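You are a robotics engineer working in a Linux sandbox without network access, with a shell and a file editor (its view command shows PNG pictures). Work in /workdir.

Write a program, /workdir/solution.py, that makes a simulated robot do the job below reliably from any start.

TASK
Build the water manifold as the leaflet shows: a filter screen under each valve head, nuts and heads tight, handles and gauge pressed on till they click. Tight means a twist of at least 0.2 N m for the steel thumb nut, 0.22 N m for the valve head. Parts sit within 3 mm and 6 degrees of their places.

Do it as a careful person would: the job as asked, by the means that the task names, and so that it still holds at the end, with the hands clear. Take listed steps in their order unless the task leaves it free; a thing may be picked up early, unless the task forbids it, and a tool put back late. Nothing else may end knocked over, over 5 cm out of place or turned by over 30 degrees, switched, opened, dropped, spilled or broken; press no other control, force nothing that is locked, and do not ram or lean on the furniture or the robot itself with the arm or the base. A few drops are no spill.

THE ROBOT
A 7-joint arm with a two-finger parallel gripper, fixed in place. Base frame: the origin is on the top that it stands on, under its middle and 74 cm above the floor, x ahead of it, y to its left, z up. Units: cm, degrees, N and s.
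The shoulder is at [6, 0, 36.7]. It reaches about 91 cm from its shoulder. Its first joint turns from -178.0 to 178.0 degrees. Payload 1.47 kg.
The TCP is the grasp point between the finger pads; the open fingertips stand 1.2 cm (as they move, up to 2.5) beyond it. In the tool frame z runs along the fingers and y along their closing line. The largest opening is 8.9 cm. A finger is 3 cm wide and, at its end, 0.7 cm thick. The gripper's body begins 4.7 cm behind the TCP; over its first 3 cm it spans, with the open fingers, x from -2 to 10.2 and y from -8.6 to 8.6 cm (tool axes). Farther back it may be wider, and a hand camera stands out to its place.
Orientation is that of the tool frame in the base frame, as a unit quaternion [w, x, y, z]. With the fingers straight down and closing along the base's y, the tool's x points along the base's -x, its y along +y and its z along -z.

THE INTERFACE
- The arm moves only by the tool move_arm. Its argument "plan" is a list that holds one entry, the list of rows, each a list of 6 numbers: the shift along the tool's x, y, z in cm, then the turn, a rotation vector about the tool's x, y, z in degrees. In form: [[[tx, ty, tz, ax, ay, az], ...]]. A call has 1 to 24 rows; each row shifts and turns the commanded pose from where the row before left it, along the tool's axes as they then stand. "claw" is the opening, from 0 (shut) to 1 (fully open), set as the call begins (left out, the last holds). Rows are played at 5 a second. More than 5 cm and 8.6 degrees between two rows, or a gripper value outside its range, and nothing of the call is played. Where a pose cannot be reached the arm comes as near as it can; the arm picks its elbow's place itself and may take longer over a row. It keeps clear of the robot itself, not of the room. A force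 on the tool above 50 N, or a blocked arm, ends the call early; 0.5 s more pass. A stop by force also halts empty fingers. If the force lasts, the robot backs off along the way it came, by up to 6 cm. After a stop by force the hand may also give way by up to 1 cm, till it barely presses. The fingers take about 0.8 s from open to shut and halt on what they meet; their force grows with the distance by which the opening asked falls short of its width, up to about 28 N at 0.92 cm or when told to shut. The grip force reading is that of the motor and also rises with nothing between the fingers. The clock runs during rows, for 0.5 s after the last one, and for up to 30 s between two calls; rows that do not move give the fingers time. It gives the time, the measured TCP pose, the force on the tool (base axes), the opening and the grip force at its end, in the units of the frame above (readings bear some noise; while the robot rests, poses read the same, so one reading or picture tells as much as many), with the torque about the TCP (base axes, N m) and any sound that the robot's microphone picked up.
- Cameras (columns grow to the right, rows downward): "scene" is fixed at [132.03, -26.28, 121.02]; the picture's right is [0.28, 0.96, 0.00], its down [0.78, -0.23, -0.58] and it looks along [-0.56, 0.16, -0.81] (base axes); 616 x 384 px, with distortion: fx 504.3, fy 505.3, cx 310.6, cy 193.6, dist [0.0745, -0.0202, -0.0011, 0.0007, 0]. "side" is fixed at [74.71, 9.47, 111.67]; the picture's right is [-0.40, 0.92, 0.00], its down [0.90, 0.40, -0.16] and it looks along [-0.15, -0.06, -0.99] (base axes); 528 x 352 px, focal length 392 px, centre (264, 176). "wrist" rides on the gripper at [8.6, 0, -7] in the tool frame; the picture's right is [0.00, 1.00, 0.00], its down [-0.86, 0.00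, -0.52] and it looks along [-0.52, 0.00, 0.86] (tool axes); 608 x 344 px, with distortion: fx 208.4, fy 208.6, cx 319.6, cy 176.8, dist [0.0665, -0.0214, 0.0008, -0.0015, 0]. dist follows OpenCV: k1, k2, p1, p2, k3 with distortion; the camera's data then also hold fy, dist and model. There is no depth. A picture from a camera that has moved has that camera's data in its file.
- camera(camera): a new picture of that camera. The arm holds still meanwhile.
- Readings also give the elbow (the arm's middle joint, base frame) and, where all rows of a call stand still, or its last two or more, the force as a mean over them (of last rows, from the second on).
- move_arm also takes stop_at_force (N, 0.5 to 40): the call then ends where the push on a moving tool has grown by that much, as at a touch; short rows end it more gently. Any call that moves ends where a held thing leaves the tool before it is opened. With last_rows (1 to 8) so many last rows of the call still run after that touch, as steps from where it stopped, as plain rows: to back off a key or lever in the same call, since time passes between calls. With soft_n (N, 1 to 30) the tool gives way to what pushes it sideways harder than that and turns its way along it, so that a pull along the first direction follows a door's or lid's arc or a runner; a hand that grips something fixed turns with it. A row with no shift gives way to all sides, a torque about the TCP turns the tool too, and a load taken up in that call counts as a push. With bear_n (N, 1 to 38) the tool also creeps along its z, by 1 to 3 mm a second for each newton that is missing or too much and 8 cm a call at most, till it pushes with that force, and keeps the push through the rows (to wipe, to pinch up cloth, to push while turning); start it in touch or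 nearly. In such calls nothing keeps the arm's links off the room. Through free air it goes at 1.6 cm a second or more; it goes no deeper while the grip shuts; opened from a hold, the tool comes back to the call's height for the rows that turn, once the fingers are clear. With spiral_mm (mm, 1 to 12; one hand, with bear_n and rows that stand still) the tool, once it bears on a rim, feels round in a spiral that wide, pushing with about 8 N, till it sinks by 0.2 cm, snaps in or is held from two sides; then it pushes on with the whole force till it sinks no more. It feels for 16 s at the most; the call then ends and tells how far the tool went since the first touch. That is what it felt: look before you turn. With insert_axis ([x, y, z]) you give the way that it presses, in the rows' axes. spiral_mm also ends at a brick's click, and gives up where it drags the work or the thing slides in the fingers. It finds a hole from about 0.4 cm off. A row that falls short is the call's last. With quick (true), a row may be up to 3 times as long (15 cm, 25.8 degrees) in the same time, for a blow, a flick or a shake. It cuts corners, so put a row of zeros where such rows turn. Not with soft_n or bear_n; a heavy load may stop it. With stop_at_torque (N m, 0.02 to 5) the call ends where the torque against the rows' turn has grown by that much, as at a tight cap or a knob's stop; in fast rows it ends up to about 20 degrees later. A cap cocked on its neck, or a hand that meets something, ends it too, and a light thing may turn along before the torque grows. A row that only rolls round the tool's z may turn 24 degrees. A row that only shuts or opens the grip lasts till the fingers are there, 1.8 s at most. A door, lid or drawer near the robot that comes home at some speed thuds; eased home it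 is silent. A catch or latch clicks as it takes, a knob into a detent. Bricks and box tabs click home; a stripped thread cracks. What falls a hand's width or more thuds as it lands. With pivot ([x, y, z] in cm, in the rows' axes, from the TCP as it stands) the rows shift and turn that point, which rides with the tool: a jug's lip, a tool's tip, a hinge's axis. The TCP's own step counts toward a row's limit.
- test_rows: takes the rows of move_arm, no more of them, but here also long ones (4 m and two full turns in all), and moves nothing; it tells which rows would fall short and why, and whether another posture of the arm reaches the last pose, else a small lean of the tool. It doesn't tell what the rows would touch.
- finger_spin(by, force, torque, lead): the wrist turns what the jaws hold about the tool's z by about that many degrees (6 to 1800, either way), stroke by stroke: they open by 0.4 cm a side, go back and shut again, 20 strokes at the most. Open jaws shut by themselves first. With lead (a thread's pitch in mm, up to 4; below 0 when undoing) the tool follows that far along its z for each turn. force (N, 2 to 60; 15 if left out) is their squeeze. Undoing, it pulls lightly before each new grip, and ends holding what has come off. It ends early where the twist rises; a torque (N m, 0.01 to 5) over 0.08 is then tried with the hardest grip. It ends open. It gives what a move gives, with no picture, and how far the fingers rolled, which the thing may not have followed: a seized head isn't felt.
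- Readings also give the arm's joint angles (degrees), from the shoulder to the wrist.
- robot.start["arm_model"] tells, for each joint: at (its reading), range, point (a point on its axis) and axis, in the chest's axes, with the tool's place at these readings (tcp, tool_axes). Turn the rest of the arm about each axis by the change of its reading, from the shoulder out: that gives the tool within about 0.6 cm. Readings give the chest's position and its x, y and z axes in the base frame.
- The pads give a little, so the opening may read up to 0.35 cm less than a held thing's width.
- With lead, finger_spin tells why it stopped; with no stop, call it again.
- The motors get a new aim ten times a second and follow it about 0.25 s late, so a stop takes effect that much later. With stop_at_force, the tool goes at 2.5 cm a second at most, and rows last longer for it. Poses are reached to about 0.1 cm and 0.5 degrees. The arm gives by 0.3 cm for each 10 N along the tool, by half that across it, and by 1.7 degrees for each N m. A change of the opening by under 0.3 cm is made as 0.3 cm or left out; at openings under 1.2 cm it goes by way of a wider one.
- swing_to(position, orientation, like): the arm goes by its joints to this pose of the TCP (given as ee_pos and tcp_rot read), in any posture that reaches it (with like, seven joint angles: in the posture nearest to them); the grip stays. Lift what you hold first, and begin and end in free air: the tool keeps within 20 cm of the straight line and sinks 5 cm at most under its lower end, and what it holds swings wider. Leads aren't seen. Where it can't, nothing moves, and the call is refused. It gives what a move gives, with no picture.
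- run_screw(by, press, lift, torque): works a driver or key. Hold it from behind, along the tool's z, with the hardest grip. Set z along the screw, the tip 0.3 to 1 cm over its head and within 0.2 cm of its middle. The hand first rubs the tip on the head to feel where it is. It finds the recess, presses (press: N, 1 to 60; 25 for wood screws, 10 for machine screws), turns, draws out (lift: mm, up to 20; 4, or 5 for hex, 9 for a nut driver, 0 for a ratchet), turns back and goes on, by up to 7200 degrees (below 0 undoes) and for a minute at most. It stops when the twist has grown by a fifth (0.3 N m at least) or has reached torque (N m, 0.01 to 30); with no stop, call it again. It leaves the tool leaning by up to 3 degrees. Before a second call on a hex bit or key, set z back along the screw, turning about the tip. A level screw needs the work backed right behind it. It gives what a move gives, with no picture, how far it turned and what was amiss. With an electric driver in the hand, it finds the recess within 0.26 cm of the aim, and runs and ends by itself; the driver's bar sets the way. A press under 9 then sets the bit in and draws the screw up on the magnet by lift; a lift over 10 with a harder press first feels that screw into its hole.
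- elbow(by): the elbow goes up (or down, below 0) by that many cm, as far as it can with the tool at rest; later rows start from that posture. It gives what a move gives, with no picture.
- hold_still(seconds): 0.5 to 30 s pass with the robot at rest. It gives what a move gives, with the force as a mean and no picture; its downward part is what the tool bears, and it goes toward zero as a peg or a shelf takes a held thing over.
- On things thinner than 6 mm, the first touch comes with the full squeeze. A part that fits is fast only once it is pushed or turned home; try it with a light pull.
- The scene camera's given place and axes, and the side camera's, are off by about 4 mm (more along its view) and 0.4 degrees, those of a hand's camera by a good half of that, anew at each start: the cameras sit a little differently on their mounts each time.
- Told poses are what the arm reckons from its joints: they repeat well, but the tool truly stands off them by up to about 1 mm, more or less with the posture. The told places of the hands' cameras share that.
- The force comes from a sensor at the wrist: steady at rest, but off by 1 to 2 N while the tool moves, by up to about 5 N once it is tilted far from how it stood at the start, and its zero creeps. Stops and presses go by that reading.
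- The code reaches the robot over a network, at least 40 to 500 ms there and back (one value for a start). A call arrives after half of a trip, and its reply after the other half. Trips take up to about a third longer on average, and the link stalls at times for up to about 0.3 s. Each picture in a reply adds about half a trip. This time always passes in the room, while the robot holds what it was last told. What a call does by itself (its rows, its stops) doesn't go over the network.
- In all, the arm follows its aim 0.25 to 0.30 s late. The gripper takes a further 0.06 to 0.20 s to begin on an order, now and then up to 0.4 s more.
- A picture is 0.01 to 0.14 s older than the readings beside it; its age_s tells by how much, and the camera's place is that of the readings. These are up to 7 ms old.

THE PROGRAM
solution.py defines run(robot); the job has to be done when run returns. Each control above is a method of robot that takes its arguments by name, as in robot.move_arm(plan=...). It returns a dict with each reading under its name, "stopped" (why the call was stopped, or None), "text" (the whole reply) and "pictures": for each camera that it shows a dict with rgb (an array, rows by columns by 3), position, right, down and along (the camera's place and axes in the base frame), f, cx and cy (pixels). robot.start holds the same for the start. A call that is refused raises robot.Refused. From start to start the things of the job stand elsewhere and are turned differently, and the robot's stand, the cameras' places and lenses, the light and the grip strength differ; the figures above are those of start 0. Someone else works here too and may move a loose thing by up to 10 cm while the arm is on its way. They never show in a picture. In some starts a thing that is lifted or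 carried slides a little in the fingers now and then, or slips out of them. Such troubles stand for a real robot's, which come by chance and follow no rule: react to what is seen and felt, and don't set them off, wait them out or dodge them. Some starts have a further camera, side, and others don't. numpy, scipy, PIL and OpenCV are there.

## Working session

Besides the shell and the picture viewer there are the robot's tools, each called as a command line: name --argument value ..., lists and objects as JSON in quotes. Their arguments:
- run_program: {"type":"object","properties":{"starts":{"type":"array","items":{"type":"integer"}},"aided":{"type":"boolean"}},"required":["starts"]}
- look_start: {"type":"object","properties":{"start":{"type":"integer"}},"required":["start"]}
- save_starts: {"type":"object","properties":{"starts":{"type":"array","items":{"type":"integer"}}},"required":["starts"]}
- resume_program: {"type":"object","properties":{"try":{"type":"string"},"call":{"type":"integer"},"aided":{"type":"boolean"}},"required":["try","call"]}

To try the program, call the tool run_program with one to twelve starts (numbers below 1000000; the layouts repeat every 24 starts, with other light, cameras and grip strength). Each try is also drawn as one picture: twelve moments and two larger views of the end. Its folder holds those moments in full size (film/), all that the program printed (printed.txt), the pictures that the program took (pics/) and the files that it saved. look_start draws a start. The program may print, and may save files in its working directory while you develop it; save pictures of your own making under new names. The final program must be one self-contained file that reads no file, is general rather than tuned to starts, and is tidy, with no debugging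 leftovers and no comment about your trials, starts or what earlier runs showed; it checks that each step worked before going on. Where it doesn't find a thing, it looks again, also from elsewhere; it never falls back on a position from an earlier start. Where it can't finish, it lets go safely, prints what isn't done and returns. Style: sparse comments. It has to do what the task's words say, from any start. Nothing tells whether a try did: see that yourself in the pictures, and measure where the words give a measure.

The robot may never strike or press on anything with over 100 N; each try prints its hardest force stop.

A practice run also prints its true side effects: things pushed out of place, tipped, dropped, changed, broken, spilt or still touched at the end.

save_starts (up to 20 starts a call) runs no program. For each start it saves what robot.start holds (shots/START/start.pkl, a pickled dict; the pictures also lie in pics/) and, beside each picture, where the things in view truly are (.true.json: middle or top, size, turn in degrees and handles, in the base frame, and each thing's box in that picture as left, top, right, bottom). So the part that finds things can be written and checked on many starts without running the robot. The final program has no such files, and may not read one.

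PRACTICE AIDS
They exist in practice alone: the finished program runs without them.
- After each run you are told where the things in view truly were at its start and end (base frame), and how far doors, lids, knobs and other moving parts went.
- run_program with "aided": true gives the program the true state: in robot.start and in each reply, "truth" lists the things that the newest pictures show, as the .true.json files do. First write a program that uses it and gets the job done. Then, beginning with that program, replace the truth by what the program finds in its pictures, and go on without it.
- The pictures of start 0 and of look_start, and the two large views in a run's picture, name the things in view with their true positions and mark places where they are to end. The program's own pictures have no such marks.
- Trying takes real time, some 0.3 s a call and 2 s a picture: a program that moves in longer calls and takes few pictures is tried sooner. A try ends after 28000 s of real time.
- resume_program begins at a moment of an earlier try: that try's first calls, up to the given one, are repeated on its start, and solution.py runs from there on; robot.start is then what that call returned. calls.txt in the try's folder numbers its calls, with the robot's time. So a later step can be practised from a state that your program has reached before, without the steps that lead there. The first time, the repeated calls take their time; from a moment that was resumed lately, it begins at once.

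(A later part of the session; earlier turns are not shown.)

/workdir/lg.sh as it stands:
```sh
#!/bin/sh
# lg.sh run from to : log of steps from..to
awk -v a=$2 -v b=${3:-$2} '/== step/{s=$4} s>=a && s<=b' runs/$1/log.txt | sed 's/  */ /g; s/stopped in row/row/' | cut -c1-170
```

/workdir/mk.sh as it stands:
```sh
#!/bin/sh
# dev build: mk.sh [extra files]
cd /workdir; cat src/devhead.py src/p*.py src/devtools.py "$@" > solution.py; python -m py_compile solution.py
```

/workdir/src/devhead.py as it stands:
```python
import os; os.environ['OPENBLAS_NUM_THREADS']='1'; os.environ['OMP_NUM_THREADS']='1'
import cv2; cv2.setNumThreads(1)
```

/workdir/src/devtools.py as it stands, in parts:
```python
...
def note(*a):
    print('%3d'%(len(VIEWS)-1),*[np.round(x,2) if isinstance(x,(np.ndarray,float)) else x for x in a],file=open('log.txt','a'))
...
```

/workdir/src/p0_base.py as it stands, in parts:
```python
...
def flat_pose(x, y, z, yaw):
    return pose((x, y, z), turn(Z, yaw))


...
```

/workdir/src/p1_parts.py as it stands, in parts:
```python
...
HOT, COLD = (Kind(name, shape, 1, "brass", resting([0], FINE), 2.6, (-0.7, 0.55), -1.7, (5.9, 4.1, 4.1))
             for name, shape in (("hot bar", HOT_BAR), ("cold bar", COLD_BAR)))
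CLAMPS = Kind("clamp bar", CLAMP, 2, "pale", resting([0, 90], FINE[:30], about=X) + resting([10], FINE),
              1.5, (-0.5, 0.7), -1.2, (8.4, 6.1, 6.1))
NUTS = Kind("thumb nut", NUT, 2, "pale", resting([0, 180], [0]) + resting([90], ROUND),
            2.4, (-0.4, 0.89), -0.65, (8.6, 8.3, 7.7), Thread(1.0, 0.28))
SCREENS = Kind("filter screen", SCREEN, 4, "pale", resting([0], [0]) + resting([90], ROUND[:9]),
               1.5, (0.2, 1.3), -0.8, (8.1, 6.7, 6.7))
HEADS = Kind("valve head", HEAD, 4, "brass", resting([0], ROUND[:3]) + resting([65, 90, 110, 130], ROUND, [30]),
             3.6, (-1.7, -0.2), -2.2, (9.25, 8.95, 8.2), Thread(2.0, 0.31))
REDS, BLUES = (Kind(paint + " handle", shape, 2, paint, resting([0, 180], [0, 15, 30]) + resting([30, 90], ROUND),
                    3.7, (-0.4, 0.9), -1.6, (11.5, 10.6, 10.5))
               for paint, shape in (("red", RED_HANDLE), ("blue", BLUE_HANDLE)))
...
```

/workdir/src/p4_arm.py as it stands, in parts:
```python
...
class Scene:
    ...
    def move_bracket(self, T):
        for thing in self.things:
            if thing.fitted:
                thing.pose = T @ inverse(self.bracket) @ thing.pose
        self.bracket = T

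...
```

```bash
cd /workdir && cat src/p4_arm.py
```

```text
# ---------------------------------------------------------------- the arm

class Kinematics:
    """Forward and inverse kinematics, for many postures at once."""

    def __init__(self, start):
        model = start["arm_model"]
        chest = pose(start["chest position"], np.array(start["chest axes"]).T)
        self.at = np.array(model["at"])
        self.points = apply(chest, model["point"])
        self.axes = unit(np.array(model["axis"]) @ chest[:3, :3].T)
        axes = np.array(model["tool_axes"])
        self.tool = chest @ pose(model["tcp"], frame(axes[2], axes[0]))
        self.low, self.high = (np.array(model["range"]) + (7, -7)).T
        self.low[3] = 33  # short of a straight elbow

    def forward(self, joints):
        """Tool poses, and a point on each joint's axis with that axis."""
        change = np.radians(np.atleast_2d(joints) - self.at)
        n = len(change)
        turns = Rotation.from_rotvec((change[..., None] * self.axes).reshape(-1, 3)).as_matrix()
        turns = turns.reshape(n, 7, 3, 3)
        R, t = np.broadcast_to(np.eye(3), (n, 3, 3)), np.zeros((n, 3))
        points, axes = [], []
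        for i in range(7):
            points.append(R @ self.points[i] + t)
            axes.append(R @ self.axes[i])
            R = R @ turns[:, i]
            t = points[-1] - R @ self.points[i]
        T = np.tile(np.eye(4), (n, 1, 1))
        T[:, :3, :3], T[:, :3, 3] = R, t
        return T @ self.tool, np.stack(points, 1), np.stack(axes, 1)

    def solve(self, targets, seeds, swivel=0.05, rounds=25, leeway=0):
        """Postures near the seeds that reach the targets, and which of them are usable."""
        targets = np.asarray(targets).reshape(-1, 4, 4)
        q = np.array(np.broadcast_to(seeds, (len(targets), 7)), float)
        freedom = np.array([1, 1, swivel, 1, 1, 1, 1])
        miss = np.ones(len(q))
        for _ in range(rounds):
            busy = np.flatnonzero(miss > 0.02)
            if not len(busy):
                break
            T, points, axes = self.forward(q[busy])
            error = np.c_[targets[busy, :3, 3] - T[:, :3, 3],
                          20 * rotvec(targets[busy, :3, :3] @ T[:, :3, :3].transpose(0, 2, 1))]
            miss[busy] = np.linalg.norm(error, axis=1)
            Jt = np.concatenate([np.cross(axes, T[:, None, :3, 3] - points), 20 * axes], 2) * freedom[:, None]
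            damping = (0.05 + 0.3 * miss[busy])[:, None, None] * np.eye(6)
            step = Jt @ np.linalg.solve(Jt.transpose(0, 2, 1) @ Jt + damping, error[..., None])
            step = np.degrees(step[..., 0]) * freedom
            q[busy] += step / np.maximum(1, np.abs(step).max(1, keepdims=True) / 30)
            q[:, 3] = np.maximum(q[:, 3], self.low[3] - 4)
        return q, (miss < 0.1) & ((q >= self.low - leeway) & (q <= self.high + leeway)).all(1)

    def postures(self, targets, swivel=0):
        """Elbow-up postures for these tool poses, and which of them are usable."""
        targets = np.asarray(targets).reshape(-1, 4, 4)
        wrist = targets[:, :3, 3] - 24 * targets[:, :3, 2] - SHOULDER
        bearing = np.degrees(np.arctan2(wrist[:, 1], wrist[:, 0]))
        R = targets[:, :3, :3]
        yaw = np.degrees(np.arctan2(R[:, 1, 0] + R[:, 0, 1], R[:, 0, 0] - R[:, 1, 1]))
        seeds = np.tile([0.0, 30, swivel, 105, 0, 45, 0], (len(targets), 1))
        seeds[:, 0], seeds[:, 6] = bearing - 0.7 * swivel, wrap(bearing - yaw)
        q = self.solve(targets, seeds)[0]
        q[:, [4, 6]] = wrap(q[:, [4, 6]])
        return self.solve(targets, q, rounds=5)

    def links(self, joints):
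        """Centres and radii of balls that cover the arm from the shoulder to the wrist."""
        _, points, axes = self.forward(joints)
        shoulder, elbow, wrist = points[:, 1], points[:, 3], points[:, 5]
        upper, hinge, fore, across = axes[:, 2], axes[:, 3], axes[:, 4], axes[:, 5]
        balls = [(shoulder, 6.5), (shoulder + 8 * axes[:, 1], 6), (shoulder + 10 * upper + 5 * axes[:, 1], 6),
                 (shoulder + 18 * upper, 6), (elbow + 4 * hinge - 4 * upper, 6), (elbow, 6), (elbow - 8 * hinge, 6),
                 (wrist - 26 * fore - 6 * hinge, 6.5), (wrist - 26 * fore, 5.5), (wrist - 19 * fore, 5.5),
                 (wrist - 12 * fore - 4 * across, 5.5), (wrist - 6 * fore - 8 * across, 4.5),
                 (wrist - 8 * across, 5), (wrist - 3 * across, 5), (wrist + 2 * across, 5.5)]
        return np.stack([b[0] for b in balls], 1), np.array([b[1] for b in balls])


class Thing:
    """A part, and where it is taken to be."""

    def __init__(self, kind, T):
        self.kind, self.pose, self.fitted = kind, T, False
        self.failures = 0
        self.missed = []  # tool poses of grips that failed


class Scene:
    """What stands in the room, and how far the robot keeps from it."""

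    def __init__(self):
        self.bench = self.bracket = self.leaflet = None
        self.things, self.last_seen = [], {}

    def of(self, kind):
        return [t for t in self.things if t.kind is kind]

    def loose(self, kind):
        return [t for t in self.of(kind) if not t.fitted]

    def forget(self, thing):
        self.things.remove(thing)
        self.last_seen[thing.kind] = thing.pose[:3, 3]

    def furniture(self):
        return [(STAND, np.eye(4)), (LEAFLET_STAND, self.leaflet)]

    def settled(self, kind, T):
        """The pose made exact where the part stands upright on level ground."""
        if kind in (CLAMPS, SCREENS) and T[2, 2] < 0:
            T = T @ pose(rotation=turn(X, 180))
        corners = kind.shape.corners
        level = self.ground(T[None, :3, 3])[0] - corners[:, 2].min()
        if abs(T[2, 3] - level) > 0.35 or abs(T[2, 0]) * kind.shape.radius > 0.4 or T[2, 2] < 0.985:
            return T
        return flat_pose(*T[:2, 3], level, heading(T[:3, 0]))

    def bodies(self, skip=()):
        things = [(t.kind.shape, t.pose) for t in self.things if t not in skip]
        return things + ([(BRACKET, self.bracket)] if self.bracket is not None else [])

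    def near(self, point, reach, skip=()):
        return [(shape, T) for shape, T in self.bodies(skip) if length(T[:3, 3] - point) < shape.radius + reach]

    def assembly(self, point):
        """The bracket and what is fitted to it, as far as they lie near a point, in the bracket's frame."""
        bodies = [(BRACKET, self.bracket)] + [(t.kind.shape, t.pose) for t in self.things if t.fitted]
        return Shape(*(s.at(inverse(self.bracket) @ T) for shape, T in bodies for s in shape.solids
                       if not s.smooth or length(apply(T, s.corners) - point).min() < 9))

    def move_bracket(self, T):
        for thing in self.things:
            if thing.fitted:
                thing.pose = T @ inverse(self.bracket) @ thing.pose
        self.bracket = T

    def ground(self, points):
        """The height of the table, the mat or the bracket's plate under these points."""
        height = np.zeros(points.shape[:-1])
        for solid, T in ((BENCH.solids[1], self.bench), (BRACKET.solids[0], self.bracket)):
            local, low, high = apply(inverse(T), points), solid.corners.min(0), solid.corners.max(0)
            height[((local > low) & (local < high))[..., :2].all(-1)] = high[2]
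        return height

    def furniture_gaps(self, points):
        gaps = [STAND.gap(points) - 0.8]
        gaps.append(points[..., 2] - 12 if self.bench is None else BENCH.gap(apply(inverse(self.bench), points)))
        if self.leaflet is not None:
            gaps.append(LEAFLET_STAND.gap(apply(inverse(self.leaflet), points)) - 0.8)
        return np.min(gaps, 0)

    def gap(self, points, skip=()):
        """The least distance of these points from anything."""
        points = points.reshape(-1, 3)
        least = self.furniture_gaps(points).min()
        points = points[points[:, 2] < 16]
        for shape, T in self.bodies(skip):
            near = points[np.linalg.norm(points - T[:3, 3], axis=1) < shape.radius + 3]
            if len(near):
                least = min(least, shape.gap(apply(inverse(T), near)).min())
        return least

    def cloud(self, centre, skip=()):
        """Points on the things round a place."""
        points = np.vstack([apply(T, shape.cloud) for shape, T in self.bodies(skip)])
        return points[np.linalg.norm(points - centre, axis=1) < 16]

    def hand_gap(self, tool, opening, cloud):
        """The hand's least distance from a cloud of points and, but for its fingertips, from the furniture."""
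        shape, points = hand_model(round(opening, 1))
        local = apply(inverse(tool), cloud)
        local = local[(local[:, 2] < 4) & ((np.abs(local[:, 0]) < 3) | (local[:, 2] < -3))]
        least = self.furniture_gaps(apply(tool, points[points[:, 2] < 0])).min() - 0.3
        return min(least, shape.gap(local).min()) if len(local) else least

    def arm_gaps(self, centres, radii):
        """For each posture's balls, their least distance from the parts' height, the robot's stand and the leaflet."""
        gaps = centres[..., 2] - 9
        gaps[:, 4:] = np.minimum(gaps[:, 4:], STAND.gap(centres[:, 4:]))
        if self.leaflet is not None:
            gaps = np.minimum(gaps, leaflet_distance(apply(inverse(self.leaflet), centres)))
        return (gaps - radii).min(-1)


def leaflet_distance(points):
    slope = unit([0, 15.1, 26.5])
    nearest = np.clip(points[..., :1], -21.1, 21.1) * X + np.clip(points @ slope, 0, 30.5)[..., None] * slope
    return np.linalg.norm(points - nearest, axis=-1)


def row_between(A, B):
    step = inverse(A) @ B
    return [float(v) for v in np.r_[step[:3, 3], np.degrees(rotvec(step[:3, :3]))]]


def straight(A, B, step=4.5, degrees=8.0):
    """Evenly spaced poses after A, up to B."""
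    twist = twist_between(A, B)
    n = int(np.ceil(max(distance(A, B) / step, np.degrees(np.linalg.norm(twist[3:])) / degrees, 1)))
    return [nudged(A, twist * (i + 1) / n) for i in range(n)]


def a_row_apart(poses):
    """The numbers of as few of these close-set poses as rows can join."""
    picks = [0]
    for i in range(1, len(poses) - 1):
        row = np.array(row_between(poses[picks[-1]], poses[i + 1]))
        if length(row[:3]) > 4.9 or length(row[3:]) > 8.5:
            picks.append(i)
    return picks + [len(poses) - 1]


STILL = [0.0] * 6
WIDEST = 8.87


class Arm:
    """Moves the arm and keeps its latest readings."""

    def __init__(self, robot, scene):
        self.robot, self.scene = robot, scene
        self.kin = Kinematics(robot.start)
        self.load, self.clicks = None, 0
        self.read(robot.start)

    def read(self, reply):
        w, x, y, z = reply["tcp_rot"]
        self.tool = pose(reply["ee_pos"], Rotation.from_quat([x, y, z, w]).as_matrix())
        self.joints = np.array(reply["joint angles"])
        self.opening = reply["finger_gap"]
        self.force = np.array(reply["force"])
        self.clicks += any(word in reply["text"].partition("heard")[2] for word in ("snap", "click"))
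        self.stopped = reply["stopped"] or ""
        self.reply = reply  #DEV
        return reply

    def play(self, rows, opening=None, **options):
        if opening is not None:
            options["claw"] = float(np.clip(opening / WIDEST, 0, 1))
        return self.read(self.robot.move_arm(plan=[rows], **options))

    def grip(self, opening):
        self.play([STILL] * 3, opening)

    def follow(self, poses, **options):
        """Goes through the poses; tells whether nothing stopped it."""
        poses = list(poses)
        while poses:
            poses = straight(self.tool, poses[0], 4.95, 8.5) + poses[1:]
            leg, poses = poses[:23], poses[23:]
            self.play([row_between(a, b) for a, b in zip([self.tool] + leg, leg)] + [STILL], **options)
            options.pop("opening", None)
            if self.stopped or not self.is_at(leg[-1], 1.2, 4):
                return False
        return True

    def is_at(self, T, cm, degrees):
        return distance(self.tool, T) < cm and np.linalg.norm(twist_between(self.tool, T)[3:]) < np.radians(degrees)

    def line(self, target, step=3.0, **options):
        return self.follow(straight(self.tool, target, step), **options)

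    def swing(self, joints):
        """Tells whether the robot took the order."""
        T = self.kin.forward(joints)[0][0]
        x, y, z, w = Rotation.from_matrix(T[:3, :3]).as_quat()
        try:
            self.read(self.robot.swing_to(position=T[:3, 3].tolist(), orientation=[w, x, y, z], like=joints.tolist()))
        except self.robot.Refused:
            note('     swing refused', self.joints, joints.round())  #DEV
            return False
        if not self.stopped:
            self.play([STILL])
        return True

    def room(self, joints, opening):
        """The least distance of arm, hand and load from the scene, over these postures."""
        points, skip = hand_model(round(opening, 1))[1], ()
        if self.load:
            thing, hold = self.load
            points, skip = np.vstack([points, apply(hold, thing.kind.shape.wire(2.0))]), (thing,)
        points = apply_each(self.kin.forward(joints)[0], points)
        return min(self.scene.gap(points, skip), self.scene.arm_gaps(*self.kin.links(joints)).min())

    def raised(self, joints, height):
        """A posture with the tool that much higher, drawn toward mid-reach."""
        T = self.kin.forward(joints)[0][0]
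        out = (T[:3, 3] - SHOULDER) * (1, 1, 0)
        reach = np.linalg.norm(out)
        pull = np.clip(np.clip(reach, 36, 62) - reach, -0.6 * height, 0.6 * height)
        q, usable = self.kin.solve(shifted(T, height * Z + pull * unit(out)), joints, leeway=5)
        return q[0] if usable[0] else self.raised(joints, height - 4) if height > 4 else joints

    def route(self, start, goal, opening):
        """Postures along a free way from start to goal."""
        need = min(2.0, self.room(start, opening) - 0.2, self.room(goal, opening) - 0.2)
        middle = (start + goal) / 2
        lifts = ((0, 0), (0, 5), (5, 0), (6, 6), (12, 12), (20, 20), (30, 30))
        detours = [[]] + [[np.r_[middle[0], 10, 0, 105, q[4:6], middle[6]]] for q in (middle, np.r_[[0] * 5, 65])]
        best, most = None, min(0.8, 0.7 * need)
        for detour, (rise, fall) in itertools.product(detours, lifts):
            stops = [start, self.raised(start, rise), *detour, self.raised(goal, fall), goal]
            path = np.vstack([np.linspace(a, b, int(np.abs(b - a).max()) + 2) for a, b in zip(stops, stops[1:])])
            room = self.room(path[::2], opening)
            if room >= need:
                return path
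            if room > most:
                best, most = path, room
        return best

    def drift(self, postures):
        """How far the links would stray from these postures if led by rows, and the room they would have."""
        led = [self.joints]
        for T in self.kin.forward(postures)[0]:
            led.append(self.kin.solve(T, led[-1], swivel=1, rounds=5)[0][0])
        centres, radii = self.kin.links(np.array(led[1:]))
        return length(centres - self.kin.links(postures)[0]).max(1), self.scene.arm_gaps(centres, radii)

    def travel(self, goal, opening=None):
        """Goes by a free way to a posture: by rows, or by a swing where rows would let the elbow stray."""
        path = self.route(self.joints, goal, max(self.opening, opening or 0))
        if path is None:
            return False
        path = path[a_row_apart(self.kin.forward(path)[0])]
        tools, gaps = self.kin.forward(path)[0], self.scene.arm_gaps(*self.kin.links(path))
        done = 1
        while done < len(path):
            stray, room = self.drift(path[done:])
            steady = np.cumprod((stray < 8) & (room > np.minimum(gaps[done:] - 0.7, 7))).sum()
            end = min(done + (steady or 3), len(path))
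            if steady or not self.swing(path[end - 1]):
                if not steady and room[:3].min() < min(1, gaps[done - 1] - 0.2):
                    return False
                self.follow(tools[done:end], opening=opening)
                opening = None
            if self.stopped or not self.is_at(tools[end - 1], 1.2, 4):
                say('travel fails', self, done, end, len(path), self.reply['text'].split('\n')[9][:90], self.joints, path[end - 1].round())  #DEV
                if "blocked" in self.stopped:
                    here = np.argmin([distance(self.tool, T) for T in tools[:end]])
                    self.follow(tools[:max(here, 1)][:-3:-1])
                return False
            done = end
        if opening is not None and abs(opening - self.opening) > 0.3:
            self.grip(opening)
        return True
```

```bash
cd /workdir && cat f1.py | head -40; cat > f2.py <<'EOF'
DONE=set()
def _shift(job,tag,x,y,a):
    if tag in DONE: return
    DONE.add(tag); job.scene.move_bracket(job.scene.bracket@flat_pose(x,y,0,a)); note('FAULT',tag,x,y,a)
def probe(job,kind,seat):
    if kind is COLD: _shift(job,'cold',1.5,-1,4)
    if kind is SCREENS: _shift(job,'screen',-3,1.5,-8)
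    if kind is BLUES: _shift(job,'blue',.5,.3,0)
def fault(job,kind,seat):
    if kind is CLAMPS: _shift(job,'clamp',.3,.4,1)
    if kind is NUTS: _shift(job,'nut',.55,.15,0)
    if kind is HEADS: _shift(job,'head',-.8,.5,1.5)
    if kind is REDS: _shift(job,'red',.2,-.6,0)
EOF
./mk.sh f2.py
```

```text
HIT=set()
def probe(job,kind,seat):
    note('PROBE'); keep=dict(job.scene.last_seen)
    t=job.eyes.examine(kind,seat)
    if t: job.scene.things.remove(t); note('FALSEPOS')
def fault(job,kind,seat):
    k=(kind.name,tuple(seat[:2,3].round()))
    if k not in HIT:
        HIT.add(k); raise Trouble('injected')
_sp=Counting.__getattr__
def _ga(s,name):
    c=_sp(s,name)
    if name!='finger_spin': return c
    def spin(**k):
        r=c(**k)
        if k['by']>0 and ('spin',k['lead']) not in HIT:
            HIT.add(('spin',k['lead'])); r=dict(r); r['stopped']='injected torque asked for'; r['fingers rolled']=300
        return r
    return spin
Counting.__getattr__=_ga
```

run_program --starts '[52,57]' --aided true

```text
start 52: the program ran to its end; ended at 288 s after 137 calls; force stops 0; side effects: none; picture: runs/027_start52/film.png
truly, at the start (base frame, cm): manifold bracket middle [45.2, 3.2, 4.5], turned 138.0 degrees; hot water bar middle [60.3, -23.7, 3.4], turned 138.0 degrees; cold water bar middle [67.6, -20.3, 3.4], turned 135.0 degrees; clamp bar middle [74.2, -15.4, 1.9], turned -132.0 degrees; clamp bar middle [81.6, -13.7, 1.9], turned -164.0 degrees; filter screen middle [27.7, 26.2, 2.5], turned 135.0 degrees; filter screen middle [31.7, 13.8, 2.5], turned -121.0 degrees; filter screen middle [36.8, 20.4, 2.5], turned -151.0 degrees; filter screen middle [16.9, 24.4, 2.5], turned -55.0 degrees; steel thumb nut middle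 [65.3, 11.4, 1.2], turned -52.0 degrees; steel thumb nut middle [65.4, -0.8, 2.1], turned -43.0 degrees; valve head middle [29.3, 41.0, 2.8], turned 113.0 degrees; valve head middle [27.2, 2.1, 2.8], turned -73.0 degrees; valve head middle [37.7, -6.7, 2.8], turned 122.0 degrees; valve head middle [17.4, 33.2, 2.8], turned 21.0 degrees; red valve handle middle [23.3, 6.4, 2.1], turned 154.0 degrees
truly, at the end (base frame, cm): manifold bracket middle [45.2, 3.2, 4.5], turned 138.0 degrees; hot water bar middle [42.3, 0.0, 4.7], turned 138.0 degrees; cold water bar middle [48.1, 6.6, 4.7], turned 138.0 degrees; clamp bar middle [71.4, -11.1, 1.9], turned -132.0 degrees; clamp bar middle [66.9, -23.5, 1.9], turned -180.0 degrees; filter screen middle [27.7, 26.2, 2.5], turned 135.0 degrees; filter screen middle [31.7, 13.8, 2.5], turned -121.0 degrees; filter screen middle [36.8, 20.4, 2.5], turned -151.0 degrees; filter screen middle [16.9, 24.4, 2.5], turned -55.0 degrees; steel thumb nut middle [65.3, 11.4, 1.2], turned -52.0 degrees; steel thumb nut middle [65.4, -0.8, 2.1], turned -43.0 degrees; valve head middle [29.3, 41.0, 2.8], turned 113.0 degrees; valve head middle [27.2, 2.1, 2.8], turned -73.0 degrees; valve head middle [37.7, -6.7, 2.8], turned 122.0 degrees; valve head middle [17.4, 33.2, 2.8], turned 21.0 degrees; red valve handle middle [23.3, 6.4, 2.1], turned 154.0 degrees
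Fitted: hot bar
Trying again: the bracket isn't where it was
Fitted: cold bar
Trying again: the fingers don't get round the clamp bar
Trying again: something lies where the part was to be put down
Stopping: the part in the hand can't be put down
Not done: clamp bar, clamp bar, thumb nut, thumb nut, filter screen, filter screen, filter screen, filter screen, valve head, valve head, valve head, valve head, red handle, red handle, blue handle, blue handle, gauge

start 57: the program ran to its end; ended at 2145 s after 843 calls; force stops 0; side effects: none; picture: runs/027_start57/film.png
truly, at the start (base frame, cm): manifold bracket middle [33.1, -32.4, 4.5], turned 83.0 degrees; hot water bar middle [19.2, -70.5, 3.1], turned 90.0 degrees; cold water bar middle [27.7, -61.1, 3.4], turned 83.0 degrees; clamp bar middle [32.7, -56.6, 1.9], turned -9.0 degrees; clamp bar middle [36.9, -74.5, 1.9], turned -116.0 degrees; filter screen middle [48.0, -40.3, 2.5], turned 41.0 degrees; filter screen middle [48.5, -32.0, 2.5], turned -57.0 degrees; filter screen middle [52.1, -2.5, 2.5], turned -10.0 degrees; filter screen middle [37.8, 13.3, 1.3], turned 108.0 degrees; steel thumb nut middle [44.1, -40.3, 2.1], turned -9.0 degrees; steel thumb nut middle [45.3, -64.1, 2.1], turned -67.0 degrees; valve head middle [51.1, -15.6, 2.8], turned -8.0 degrees; valve head middle [51.5, -9.0, 2.8], turned 177.0 degrees; valve head middle [42.2, -2.0, 2.8], turned 59.0 degrees; valve head middle [35.4, 3.5, 2.8], turned 33.0 degrees; red valve handle middle [32.7, -7.6, 2.1], turned 63.0 degrees
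truly, at the end (base frame, cm): manifold bracket middle [33.1, -32.3, 4.5], turned 83.0 degrees; hot water bar middle [28.8, -31.9, 4.6], turned 83.0 degrees; cold water bar middle [37.5, -32.9, 4.6], turned 83.0 degrees; clamp bar middle [31.4, -42.5, 6.1], turned -97.0 degrees; clamp bar middle [33.8, -22.1, 6.1], turned 83.0 degrees; filter screen middle [27.6, -37.3, 6.7], turned -86.0 degrees; steel thumb nut middle [33.8, -22.0, 7.7], turned -141.0 degrees; steel thumb nut middle [31.4, -42.5, 7.7], turned -151.0 degrees; valve head middle [36.3, -38.3, 8.2], turned -138.0 degrees; valve head middle [28.9, -26.4, 8.2], turned -80.0 degrees; valve head middle [27.6, -37.3, 8.2], turned -16.0 degrees; valve head middle [37.6, -27.4, 8.2], turned -64.0 degrees; red valve handle middle [27.6, -37.3, 10.5], turned 8.0 degrees; red valve handle middle [28.9, -26.4, 10.5], turned 38.0 degrees; blue valve handle middle [36.3, -38.3, 10.5], turned 38.0 degrees; blue valve handle middle [37.6, -27.4, 10.5], turned -21.0 degrees
Fitted: hot bar
Trying again: the cold bar slipped out of the fingers
Trying again: the bracket isn't where it was
Trying again: the cold bar slipped out of the fingers
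Fitted: cold bar
Trying again: the clamp bar can't be gripped where it lies
Trying again: the bracket isn't where it was
Fitted: clamp bar
Fitted: clamp bar
Trying again: the bracket isn't where it was
Fitted: thumb nut
Fitted: thumb nut
Trying again: the bracket isn't where it was
Fitted: filter screen
Fitted: filter screen
Fitted: filter screen
Fitted: filter screen
Trying again: something lies where the part was to be put down
Trying again: the bracket isn't where it was
Fitted: valve head
Fitted: valve head
Fitted: valve head
Fitted: valve head
Trying again: the bracket isn't where it was
Fitted: red handle
Fitted: red handle
Trying again: the bracket isn't where it was
Fitted: blue handle
Fitted: blue handle
Fitted: gauge
The manifold is built.
```

```bash
cd /workdir; ./lg.sh 027_start52 1 3 | cut -c1-190; echo; ./lg.sh 027_start57 1 3 | cut -c1-190
```

```text
 18 == step 1 cold bar (0, -4.4) call 48 t 117.7 wall 147 cpu 63 mem 213 things 20
 18 FAULT cold 1.5 -1 4
 20 inspect cold bar 2 14.32 0.58 cold bar er bar [0.35 0.4 0.63] tilt 0/0
 20 plan 0.47 final tilt 0.0 open 5.0 at [-33.57 5.94 2.8 ] 0.0
 21 recheck [ 0.03 -0. 0. ] 0.56 er bar [0.32 0.41 0.6 ] tilt 0/0
 21 lower 0.03 [-0. -0.02] t 134.4 B [-33.61 5.95 4.45] F [0.3, 0.2, -0.2] gap 4.99 
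 21 shut t 136.4 B [-33.61 5.93 4.46] F [1.1, 0.2, -0.1] gap 2.6 
 21 lifted t 138.2 B [-33.56 5.95 9.44] F [0.2, 0.4, -5.8] gap 2.6 
 22 hold False slip [-0.01 -0.03] -1.2 sup 0.4 0.02 px 2.3 true er bar [-0.02 -0.53 -0.62] tilt 0/0
 22 carried t 141.9 B [-0.06 -4.46 10.75] F [-0.1, 0.4, -5.7] gap 2.6 
 23 hold False slip [-0.02 -0. ] -0.99 sup 0.38 0.05 px 1.97 true er bar [ 0. -0.51 -0.61] tilt 0/0
 23 align [-0.19 0.05 -0.08] 0.09
 23 TROUBLE the bracket isn't where it was t 141.9 B [-0.06 -4.46 10.75] F [-0.1, 0.4, -5.7] gap 2.6 
 23 carried t 147.0 B [-23.45 1.5 9.46] F [0.0, 0.5, -5.6] gap 2.6 
 24 hold False slip [-0.02 0.02] -1.07 sup 0.41 0.03 px 2.13 true er bar [ 0.03 -0.51 -0.5 ] tilt 0/0
 24 lower 0.01 [ 0.04 -0.01] t 151.9 B [-23.49 1.63 4.47] F [0.0, 0.3, -4.9] gap 2.6 row 11: touch
 24 released t 153.5 B [-23.46 1.65 4.46] F [0.0, 0.3, 0.0] gap 4.05 
 27 refound [-0.01 -0. 0. ] 0.62
 30 align [-0.01 0.01 -0.02] 0.61
 30 examine cold bar 3 0.09 [0.02 0.03 4.72] 0.0 ?
 32 inspect cold bar 2 12.01 0.57 cold bar er bar [ 0.58 -0.01 0.61] tilt 0/0
 32 plan 0.32 final tilt 0.0 open 5.0 at [-22.01 -1. 2.8 ] 0.0
 33 recheck [ 0. -0. 0.] 0.49 er bar [ 0.58 -0.01 0.6 ] tilt 0/0
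 33 lower 0.03 [-0.01 0.02] t 194.1 B [-21.99 -1.01 4.45] F [0.0, 0.5, 0.2] gap 4.99 
 33 shut t 195.9 B [-22.01 -1.03 4.46] F [1.3, 0.5, -0.1] gap 2.6 
 33 lifted t 197.6 B [-21.98 -1.04 9.44] F [-0.1, 0.4, -5.6] gap 2.6 
 34 hold False slip [-0.01 0.08] -1.01 sup 0.35 0.03 px 2.17 true er bar [ 0.04 -0.48 -0.52] tilt 0/0
 34 carried t 201.0 B [ 0. -4.33 10.72] F [-0.2, 0.1, -5.6] gap 2.6 
 35 hold False slip [-0.03 -0.02] -0.72 sup 0.43 0.03 px 1.58 true er bar [-0.04 -0.55 -0.54] tilt 0/0
 35 align [-0.02 0.02 -0.02] 0.55
 35 lower 0.04 [-0.07 0.03] t 207.9 B [ 0.13 -4.37 5.78] F [1.0, -0.3, -5.0] gap 2.6 row 23: touch
 35 released t 209.7 B [ 0.12 -4.4 5.76] F [0.2, 0.4, 0.0] gap 4.05 
 36 align [-0.02 0.02 -0.01] 0.55
 36 confirm 0.56 [0.06 0.01 4.1 ] -0.01 er bar [0.37 0.41 0.61] tilt 0/0
 36 == step 2 clamp bar (10.3, 0) call 94 t 211.4 wall 240 cpu 78 mem 213 things 20
 38 inspect clamp bar 2 12.08 0.72 clamp bar mp bar [-0.01 -0.03 0.05] tilt 0/0
 38 plan 1.55 final tilt 0.0 open 3.9 at [-34.02 -6.02 1.92] 0.0
 39 recheck [-0.1 -0.11 0. ] 0.24 ?
 39 lower 0.99 [0.1 0.08] t 227.6 B [-34.04 -6. 5.02] F [0.8, 0.1, 0.5] gap 3.89 row 6: touch
 39 lower 1.01 [-0.05 -0.05] t 228.9 B [-34.01 -5.8 5.04] F [-0.1, -0.1, 1.1] gap 3.89 row 3: touch
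 39 TROUBLE the fingers don't get round the clamp bar t 228.9 B [-34.01 -5.8 5.04] F [-0.1, -0.1, 1.1] gap 3.89 row 3: touch
 41 inspect clamp bar 2 13.62 0.82 clamp bar mp bar [ 0.04 -0.02 -0.03] tilt 0/6
 41 plan 10.37 0.0 tilt 16.96 open 3.9 at [-38.36 -12.19 1.92] 0.0
 42 recheck [0.04 0. 0. ] 0.66 mp bar [-0.01 -0.03 -0.02] tilt 0/0
 42 lower -0.03 [-0.01 -0.02] t 247.9 B [-36.79 -12.77 4.55] F [0.4, 0.3, 0.1] gap 3.91 
 42 shut t 249.8 B [-36.81 -12.78 4.6 ] F [0.9, 0.0, 1.5] gap 1.52 
 42 lifted t 251.6 B [-36.8 -12.72 9.57] F [0.2, 0.1, -0.9] gap 1.52 
 43 hold True slip [ 0.06 -0.7 ] 10.81 sup 0.26 0.09 px 6.42 true mp bar [ 0.07 0.07 -0. ] tilt 4/0
 43 carried t 253.7 B [-32.98 4.41 9.15] F [-0.1, 0.2, -0.6] gap 1.52 
 44 hold False slip [-0.05 0.03] -3.13 sup 0.34 0.03 px 0.88 true mp bar [-0.02 0.09 0.7 ] tilt 11/0
 44 lower 1.84 [0.03 0.09] t 256.6 B [-32.97 4.3 6.01] F [-0.1, 0.3, -0.8] gap 1.52 row 4: touch
 44 lower 1.69 [ 0.03 -0.15] t 258.0 B [-33.13 4.48 5.86] F [0.0, 0.5, -1.0] gap 1.52 row 2: touch
 44 TROUBLE something lies where the part was to be put down t 258.0 B [-33.13 4.48 5.86] F [0.0, 0.5, -1.0] gap 1.52 row 2: touch
 44 carried t 260.7 B [-32.93 4.42 9.15] F [0.1, 0.2, -0.7] gap 1.52 
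 45 hold False slip [ 0.04 -0.01] -2.12 sup 0.33 0.02 px 0.62 true mp bar [0.01 0.04 0.61] tilt 10/0
 45 lower 1.57 [0.09 0.01] t 263.7 B [-33.07 4.32 5.74] F [0.1, 0.3, -1.1] gap 1.52 row 4: touch
 45 lower 1.4 [ 0.01 -0.08] t 265.1 B [-33.07 4.44 5.57] F [-0.1, 0.3, -0.7] gap 1.52 row 3: touch
 45 lower 1.42 [-0.03 0. ] t 266.4 B [-32.99 4.41 5.59] F [-0.2, -0.1, -0.3] gap 1.52 row 3: touch
 45 carried t 269.1 B [-33.07 4.38 9.15] F [0.1, 0.1, -0.7] gap 1.52 
 46 hold False slip [ 0.09 -0.11] 0.11 sup 0.28 0.06 px 0.26 true mp bar [0.05 0.06 0.61] tilt 9/0
 46 lower 1.35 [-0.04 -0.01] t 272.2 B [-32.99 4.42 5.52] F [0.0, -0.2, -0.5] gap 1.52 row 4: touch
 46 lower 1.32 [0.04 0.02] t 273.5 B [-33.03 4.35 5.49] F [0.1, 0.1, -0.4] gap 1.52 row 3: touch
 46 carried t 276.2 B [-33.01 4.42 9.07] F [0.0, 0.2, -0.6] gap 1.52 
 47 hold False slip [ 0.05 -0.13] 0.04 sup 0.31 0.04 px 0.79 true mp bar [-0.02 0.07 0.52] tilt 8/0
 47 lower 1.26 [ 0.05 -0.05] t 279.4 B [-33.08 4.39 5.43] F [0.2, 0.2, -0.5] gap 1.52 row 5: touch
 47 lower 1.25 [-0.01 0.01] t 280.8 B [-33. 4.39 5.42] F [0.4, 0.1, -0.7] gap 1.52 row 3: touch
 47 lower 5.41 [ 0.06 -0.01] t 282.4 B [-33.05 4.36 5.41] F [0.4, 0.5, -0.1] gap 1.52 row 5: touch
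 47 released t 284.1 B [-33.05 4.36 5.41] F [0.5, 0.2, -0.1] gap 2.92 
 47 END 17 left t 287.6 B [-30.69 5.26 26.42] F [0.2, 0.1, -0.1] gap 2.92 

 18 == step 1 cold bar (0, -4.4) call 51 t 117.5 wall 132 cpu 52 mem 212 things 20
 18 FAULT cold 1.5 -1 4
 20 inspect cold bar 2 12.54 0.54 cold bar er bar [ 0.57 -0.02 0.65] tilt 0/0
 20 plan 1.04 final tilt 0.0 open 4.2 at [-30.41 5.09 2.8 ] 0.0
 21 recheck [0.03 0.01 0. ] 0.53 er bar [ 0.53 -0.03 0.6 ] tilt 0/0
 21 lower 0.02 [0. 0.01] t 136.5 B [-30.39 5.05 4.44] F [0.1, -0.2, -0.1] gap 4.24 
 21 shut t 138.1 B [-30.39 5.06 4.46] F [-0.1, 0.1, 0.2] gap 2.59 
 21 lifted t 139.7 B [-30.34 5.12 9.4 ] F [0.0, -0.2, -5.7] gap 2.59 
 22 hold False slip [-0. -0.02] -0.42 sup 0.41 0.01 px 0.84 true er bar [ 0.02 -0.59 -0.56] tilt 0/0
 22 travel fails 1 10 10 joints allow a turn about the tool's z of: [170.0, -220.0] [-25.5 23.1 -29.2 119.3 18.3 42.6 30. ] [-44. 20. 0. 133. 0. 27. 49.] t 142.1 B [-9.06
 22 TROUBLE the cold bar slipped out of the fingers t 142.1 B [-9.06 -2.83 16.29] F [0.0, -0.1, -0.2] gap 0.0 row 6: the held thing left the tool
 25 align [-0.15 0.15 -0.06] 0.12
 25 TROUBLE the bracket isn't where it was t 154.1 B [-6.49 -1.05 14.91] F [0.2, -0.1, -0.3] gap 8.88 
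 28 refound [0.01 0.03 0. ] 0.61
 31 align [ 0.02 -0.01 0. ] 0.59
 31 examine cold bar 3 0.16 [-0.15 0.07 5.17] 0.0 ?
 31 search cold bar 0
 38 search cold bar 1
 51 inspect cold bar 2 9.37 0.54 cold bar er bar [ 0.49 -0.31 0.58] tilt 11/11
 51 plan 1.11 final tilt 11.31 open 5.0 at [-17.33 -0.56 4.72] 11.31
 52 recheck [-0.07 0.02 0. ] 0.48 er bar [ 0.56 -0.33 0.58] tilt 11/11
 52 lower 0.05 [0.02 0.04] t 255.0 B [-17.6 -0.51 6.36] F [0.1, -0.3, -0.4] gap 5.0 
 52 shut t 257.6 B [-17.58 -0.52 6.25] F [0.7, -1.2, -0.3] gap 2.59 
 52 TROUBLE the cold bar slipped out of the fingers t 259.3 B [-17.66 -0.49 11.46] F [0.0, -0.3, -0.2] gap 0.0 row 5: the held thing left the tool
 55 align [0.01 0.01 0.02] 0.6
 55 examine cold bar 3 0.16 [-0.15 -0.02 5.72] 0.0 ?
 55 search cold bar 0
 62 search cold bar 1
 79 search cold bar 2
 90 forget clamp bar [ 32.56 -56.59 1.91] 0.1
 92 inspect cold bar 2 0.08 0.45 cold bar er bar [ 0.79 -0.28 0.12] tilt 38/12
 92 plan 1.48 final tilt 11.6 open 5.0 at [-17.36 -2.98 4.28] 11.6
 93 recheck [ 0.05 -0.01 0. ] 0.43 er bar [ 0.75 -0.28 0.12] tilt 38/12
 93 lower -0.02 [-0.04 0.05] t 433.6 B [-17.51 -2.72 5.85] F [0.6, -0.6, 0.1] gap 5.0 
 93 shut t 435.1 B [-17.46 -2.67 5.81] F [-1.1, 0.2, 0.5] gap 2.73 
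 93 lifted t 436.7 B [-17.41 -2.66 10.76] F [0.2, -0.3, -5.5] gap 2.67 
 94 hold False slip [0.03 0.01] 0.17 sup 0.13 0.01 px 0.9 true er bar [-0. -0.7 -0.5] tilt 9/12
 94 carried t 439.7 B [ 0.07 -4.31 10.66] F [0.1, -0.2, -5.6] gap 2.67 
 95 hold False slip [0.04 0.14] 1.22 sup 0.2 0.03 px 3.35 true er bar [ 0. -0.57 -0.41] tilt 8/0
 95 align [ 0.03 -0. -0.01] 0.56
 95 lower 0.1 [ 0.03 -0.02] t 446.2 B [ 0.04 -4.46 5.76] F [0.5, 0.1, -5.5] gap 2.67 row 22: touch
 95 released t 447.6 B [ 0.04 -4.45 5.76] F [0.0, -0.2, -0.2] gap 4.05 
 96 align [ 0.04 -0.01 -0. ] 0.57
 96 confirm 0.56 [-0.11 0.01 4.1 ] -0.01 er bar [ 0.56 -0.03 0.6 ] tilt 0/0
 96 == step 2 clamp bar (10.3, 0) call 230 t 449.2 wall 485 cpu 150 mem 212 things 20
 98 inspect clamp bar 2 6.07 0.81 clamp bar mp bar [ 0.03 -0.14 -0.43] tilt 0/102
 98 TROUBLE the clamp bar can't be gripped where it lies t 455.4 B [-21.03 -6.1 14.49] F [0.0, -0.1, -0.1] gap 8.83 
100 inspect clamp bar 2 7.54 0.68 clamp bar mp bar [0.1 0.03 0.09] tilt 0/0
100 plan 6.47 final tilt 37.5 open 3.9 at [-41.38 -9.35 1.92] 0.0
101 recheck [0.04 0.05 0. ] 0.76 mp bar [ 0.06 -0.01 -0.02] tilt 0/0
101 lower 0.04 [0.01 0.06] t 473.5 B [-40.41 -6.98 4.42] F [0.2, -0.2, 0.2] gap 3.83 
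101 shut t 475.3 B [-40.4 -6.97 4.42] F [-0.3, 0.1, 0.5] gap 1.49 
101 lifted t 477.0 B [-40.4 -6.96 9.42] F [0.2, -0.3, -0.6] gap 1.49 
102 hold False slip [-0.09 0.13] -0.1 sup 0.64 0.07 px 0.22 true mp bar [-0. -0.03 0.03] tilt 0/0
102 carried t 485.2 B [10.39 -2.63 13.62] F [0.1, -0.3, -0.9] gap 1.49 
103 hold True slip [-0.16 0.41] -4.64 sup 0.29 0.43 px 2.08 true mp bar [-0.14 0.02 0.29] tilt 5/0
103 align [-0.09 -0.07 -0.05] 0.54
103 lower -0.04 [-0.01 -0.04] t 491.6 B [10.18 -2.85 8.7 ] F [-0.3, -0.1, 0.2] gap 1.49 row 24: touch
103 released t 493.0 B [10.18 -2.85 8.7 ] F [-0.2, -0.1, -0.1] gap 2.92 
103 FAULT clamp 0.3 0.4 1
104 align [ 0.35 -0.43 -0.04] 0.56
104 TROUBLE the bracket isn't where it was t 494.6 B [ 9.84 -3.41 13.74] F [0.1, -0.1, -0.2] gap 2.92 
107 refound [-0.05 0.05 0. ] 0.54
110 align [ 0.02 0.02 -0.06] 0.57
110 examine clamp bar 3 0.75 [0.06 0.09 6.09] 0.0 mp bar [0.07 0.01 0.07] tilt 0/0
111 align [ 0.04 0.01 -0.08] 0.56
111 confirm 0.76 [0.09 0.09 6.1 ] -0.86 mp bar [0.08 0.02 0.08] tilt 0/0
111 == step 3 clamp bar (-10.3, 0) call 266 t 515.4 wall 547 cpu 161 mem 229 things 20
113 inspect clamp bar 2 12.7 0.79 clamp bar mp bar [ 0.09 -0.07 -0.03] tilt 0/7
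113 plan 0.93 final tilt 0.0 open 3.9 at [-24.13 -4.96 1.92] 0.0
114 recheck [ 0. -0.09 0. ] 0.85 mp bar [ 0.08 0.03 -0.02] tilt 0/0
114 lower -0.03 [-0.07 -0. ] t 531.3 B [-24.24 -4.9 4. ] F [0.1, -0.3, 0.1] gap 3.89 
114 shut t 532.9 B [-24.26 -4.92 4.13] F [-0.2, 0.3, 2.3] gap 1.49 
114 lifted t 534.5 B [-24.29 -4.88 9.1 ] F [0.1, -0.1, -0.8] gap 1.49 
115 hold False slip [-0.14 0.19] -0.45 sup 0.37 0.17 px 0.59 true mp bar [-0.06 -0.04 -0.01] tilt 0/0
115 carried t 537.6 B [-10.26 0.04 13.31] F [0.2, -0.2, -0.8] gap 1.49 
116 hold False slip [-0.08 0.13] -0.21 sup 0.42 0.22 px 0.6 true mp bar [-0.11 -0.04 0. ] tilt 0/0
116 align [0.05 0.04 0.02] 0.62
116 lower 0.02 [ 0. -0.09] t 544.9 B [-10.34 -0.02 8.35] F [-0.1, 0.3, 0.9] gap 1.49 row 3: touch
116 released t 546.5 B [-10.34 -0.02 8.35] F [0.2, -0.2, -0.1] gap 2.92 
117 align [0.05 0.02 0.02] 0.6
117 confirm 0.65 [-0.03 0.11 6.1 ] 0.03 mp bar [ 0.05 0.1 -0.01] tilt 0/0
```

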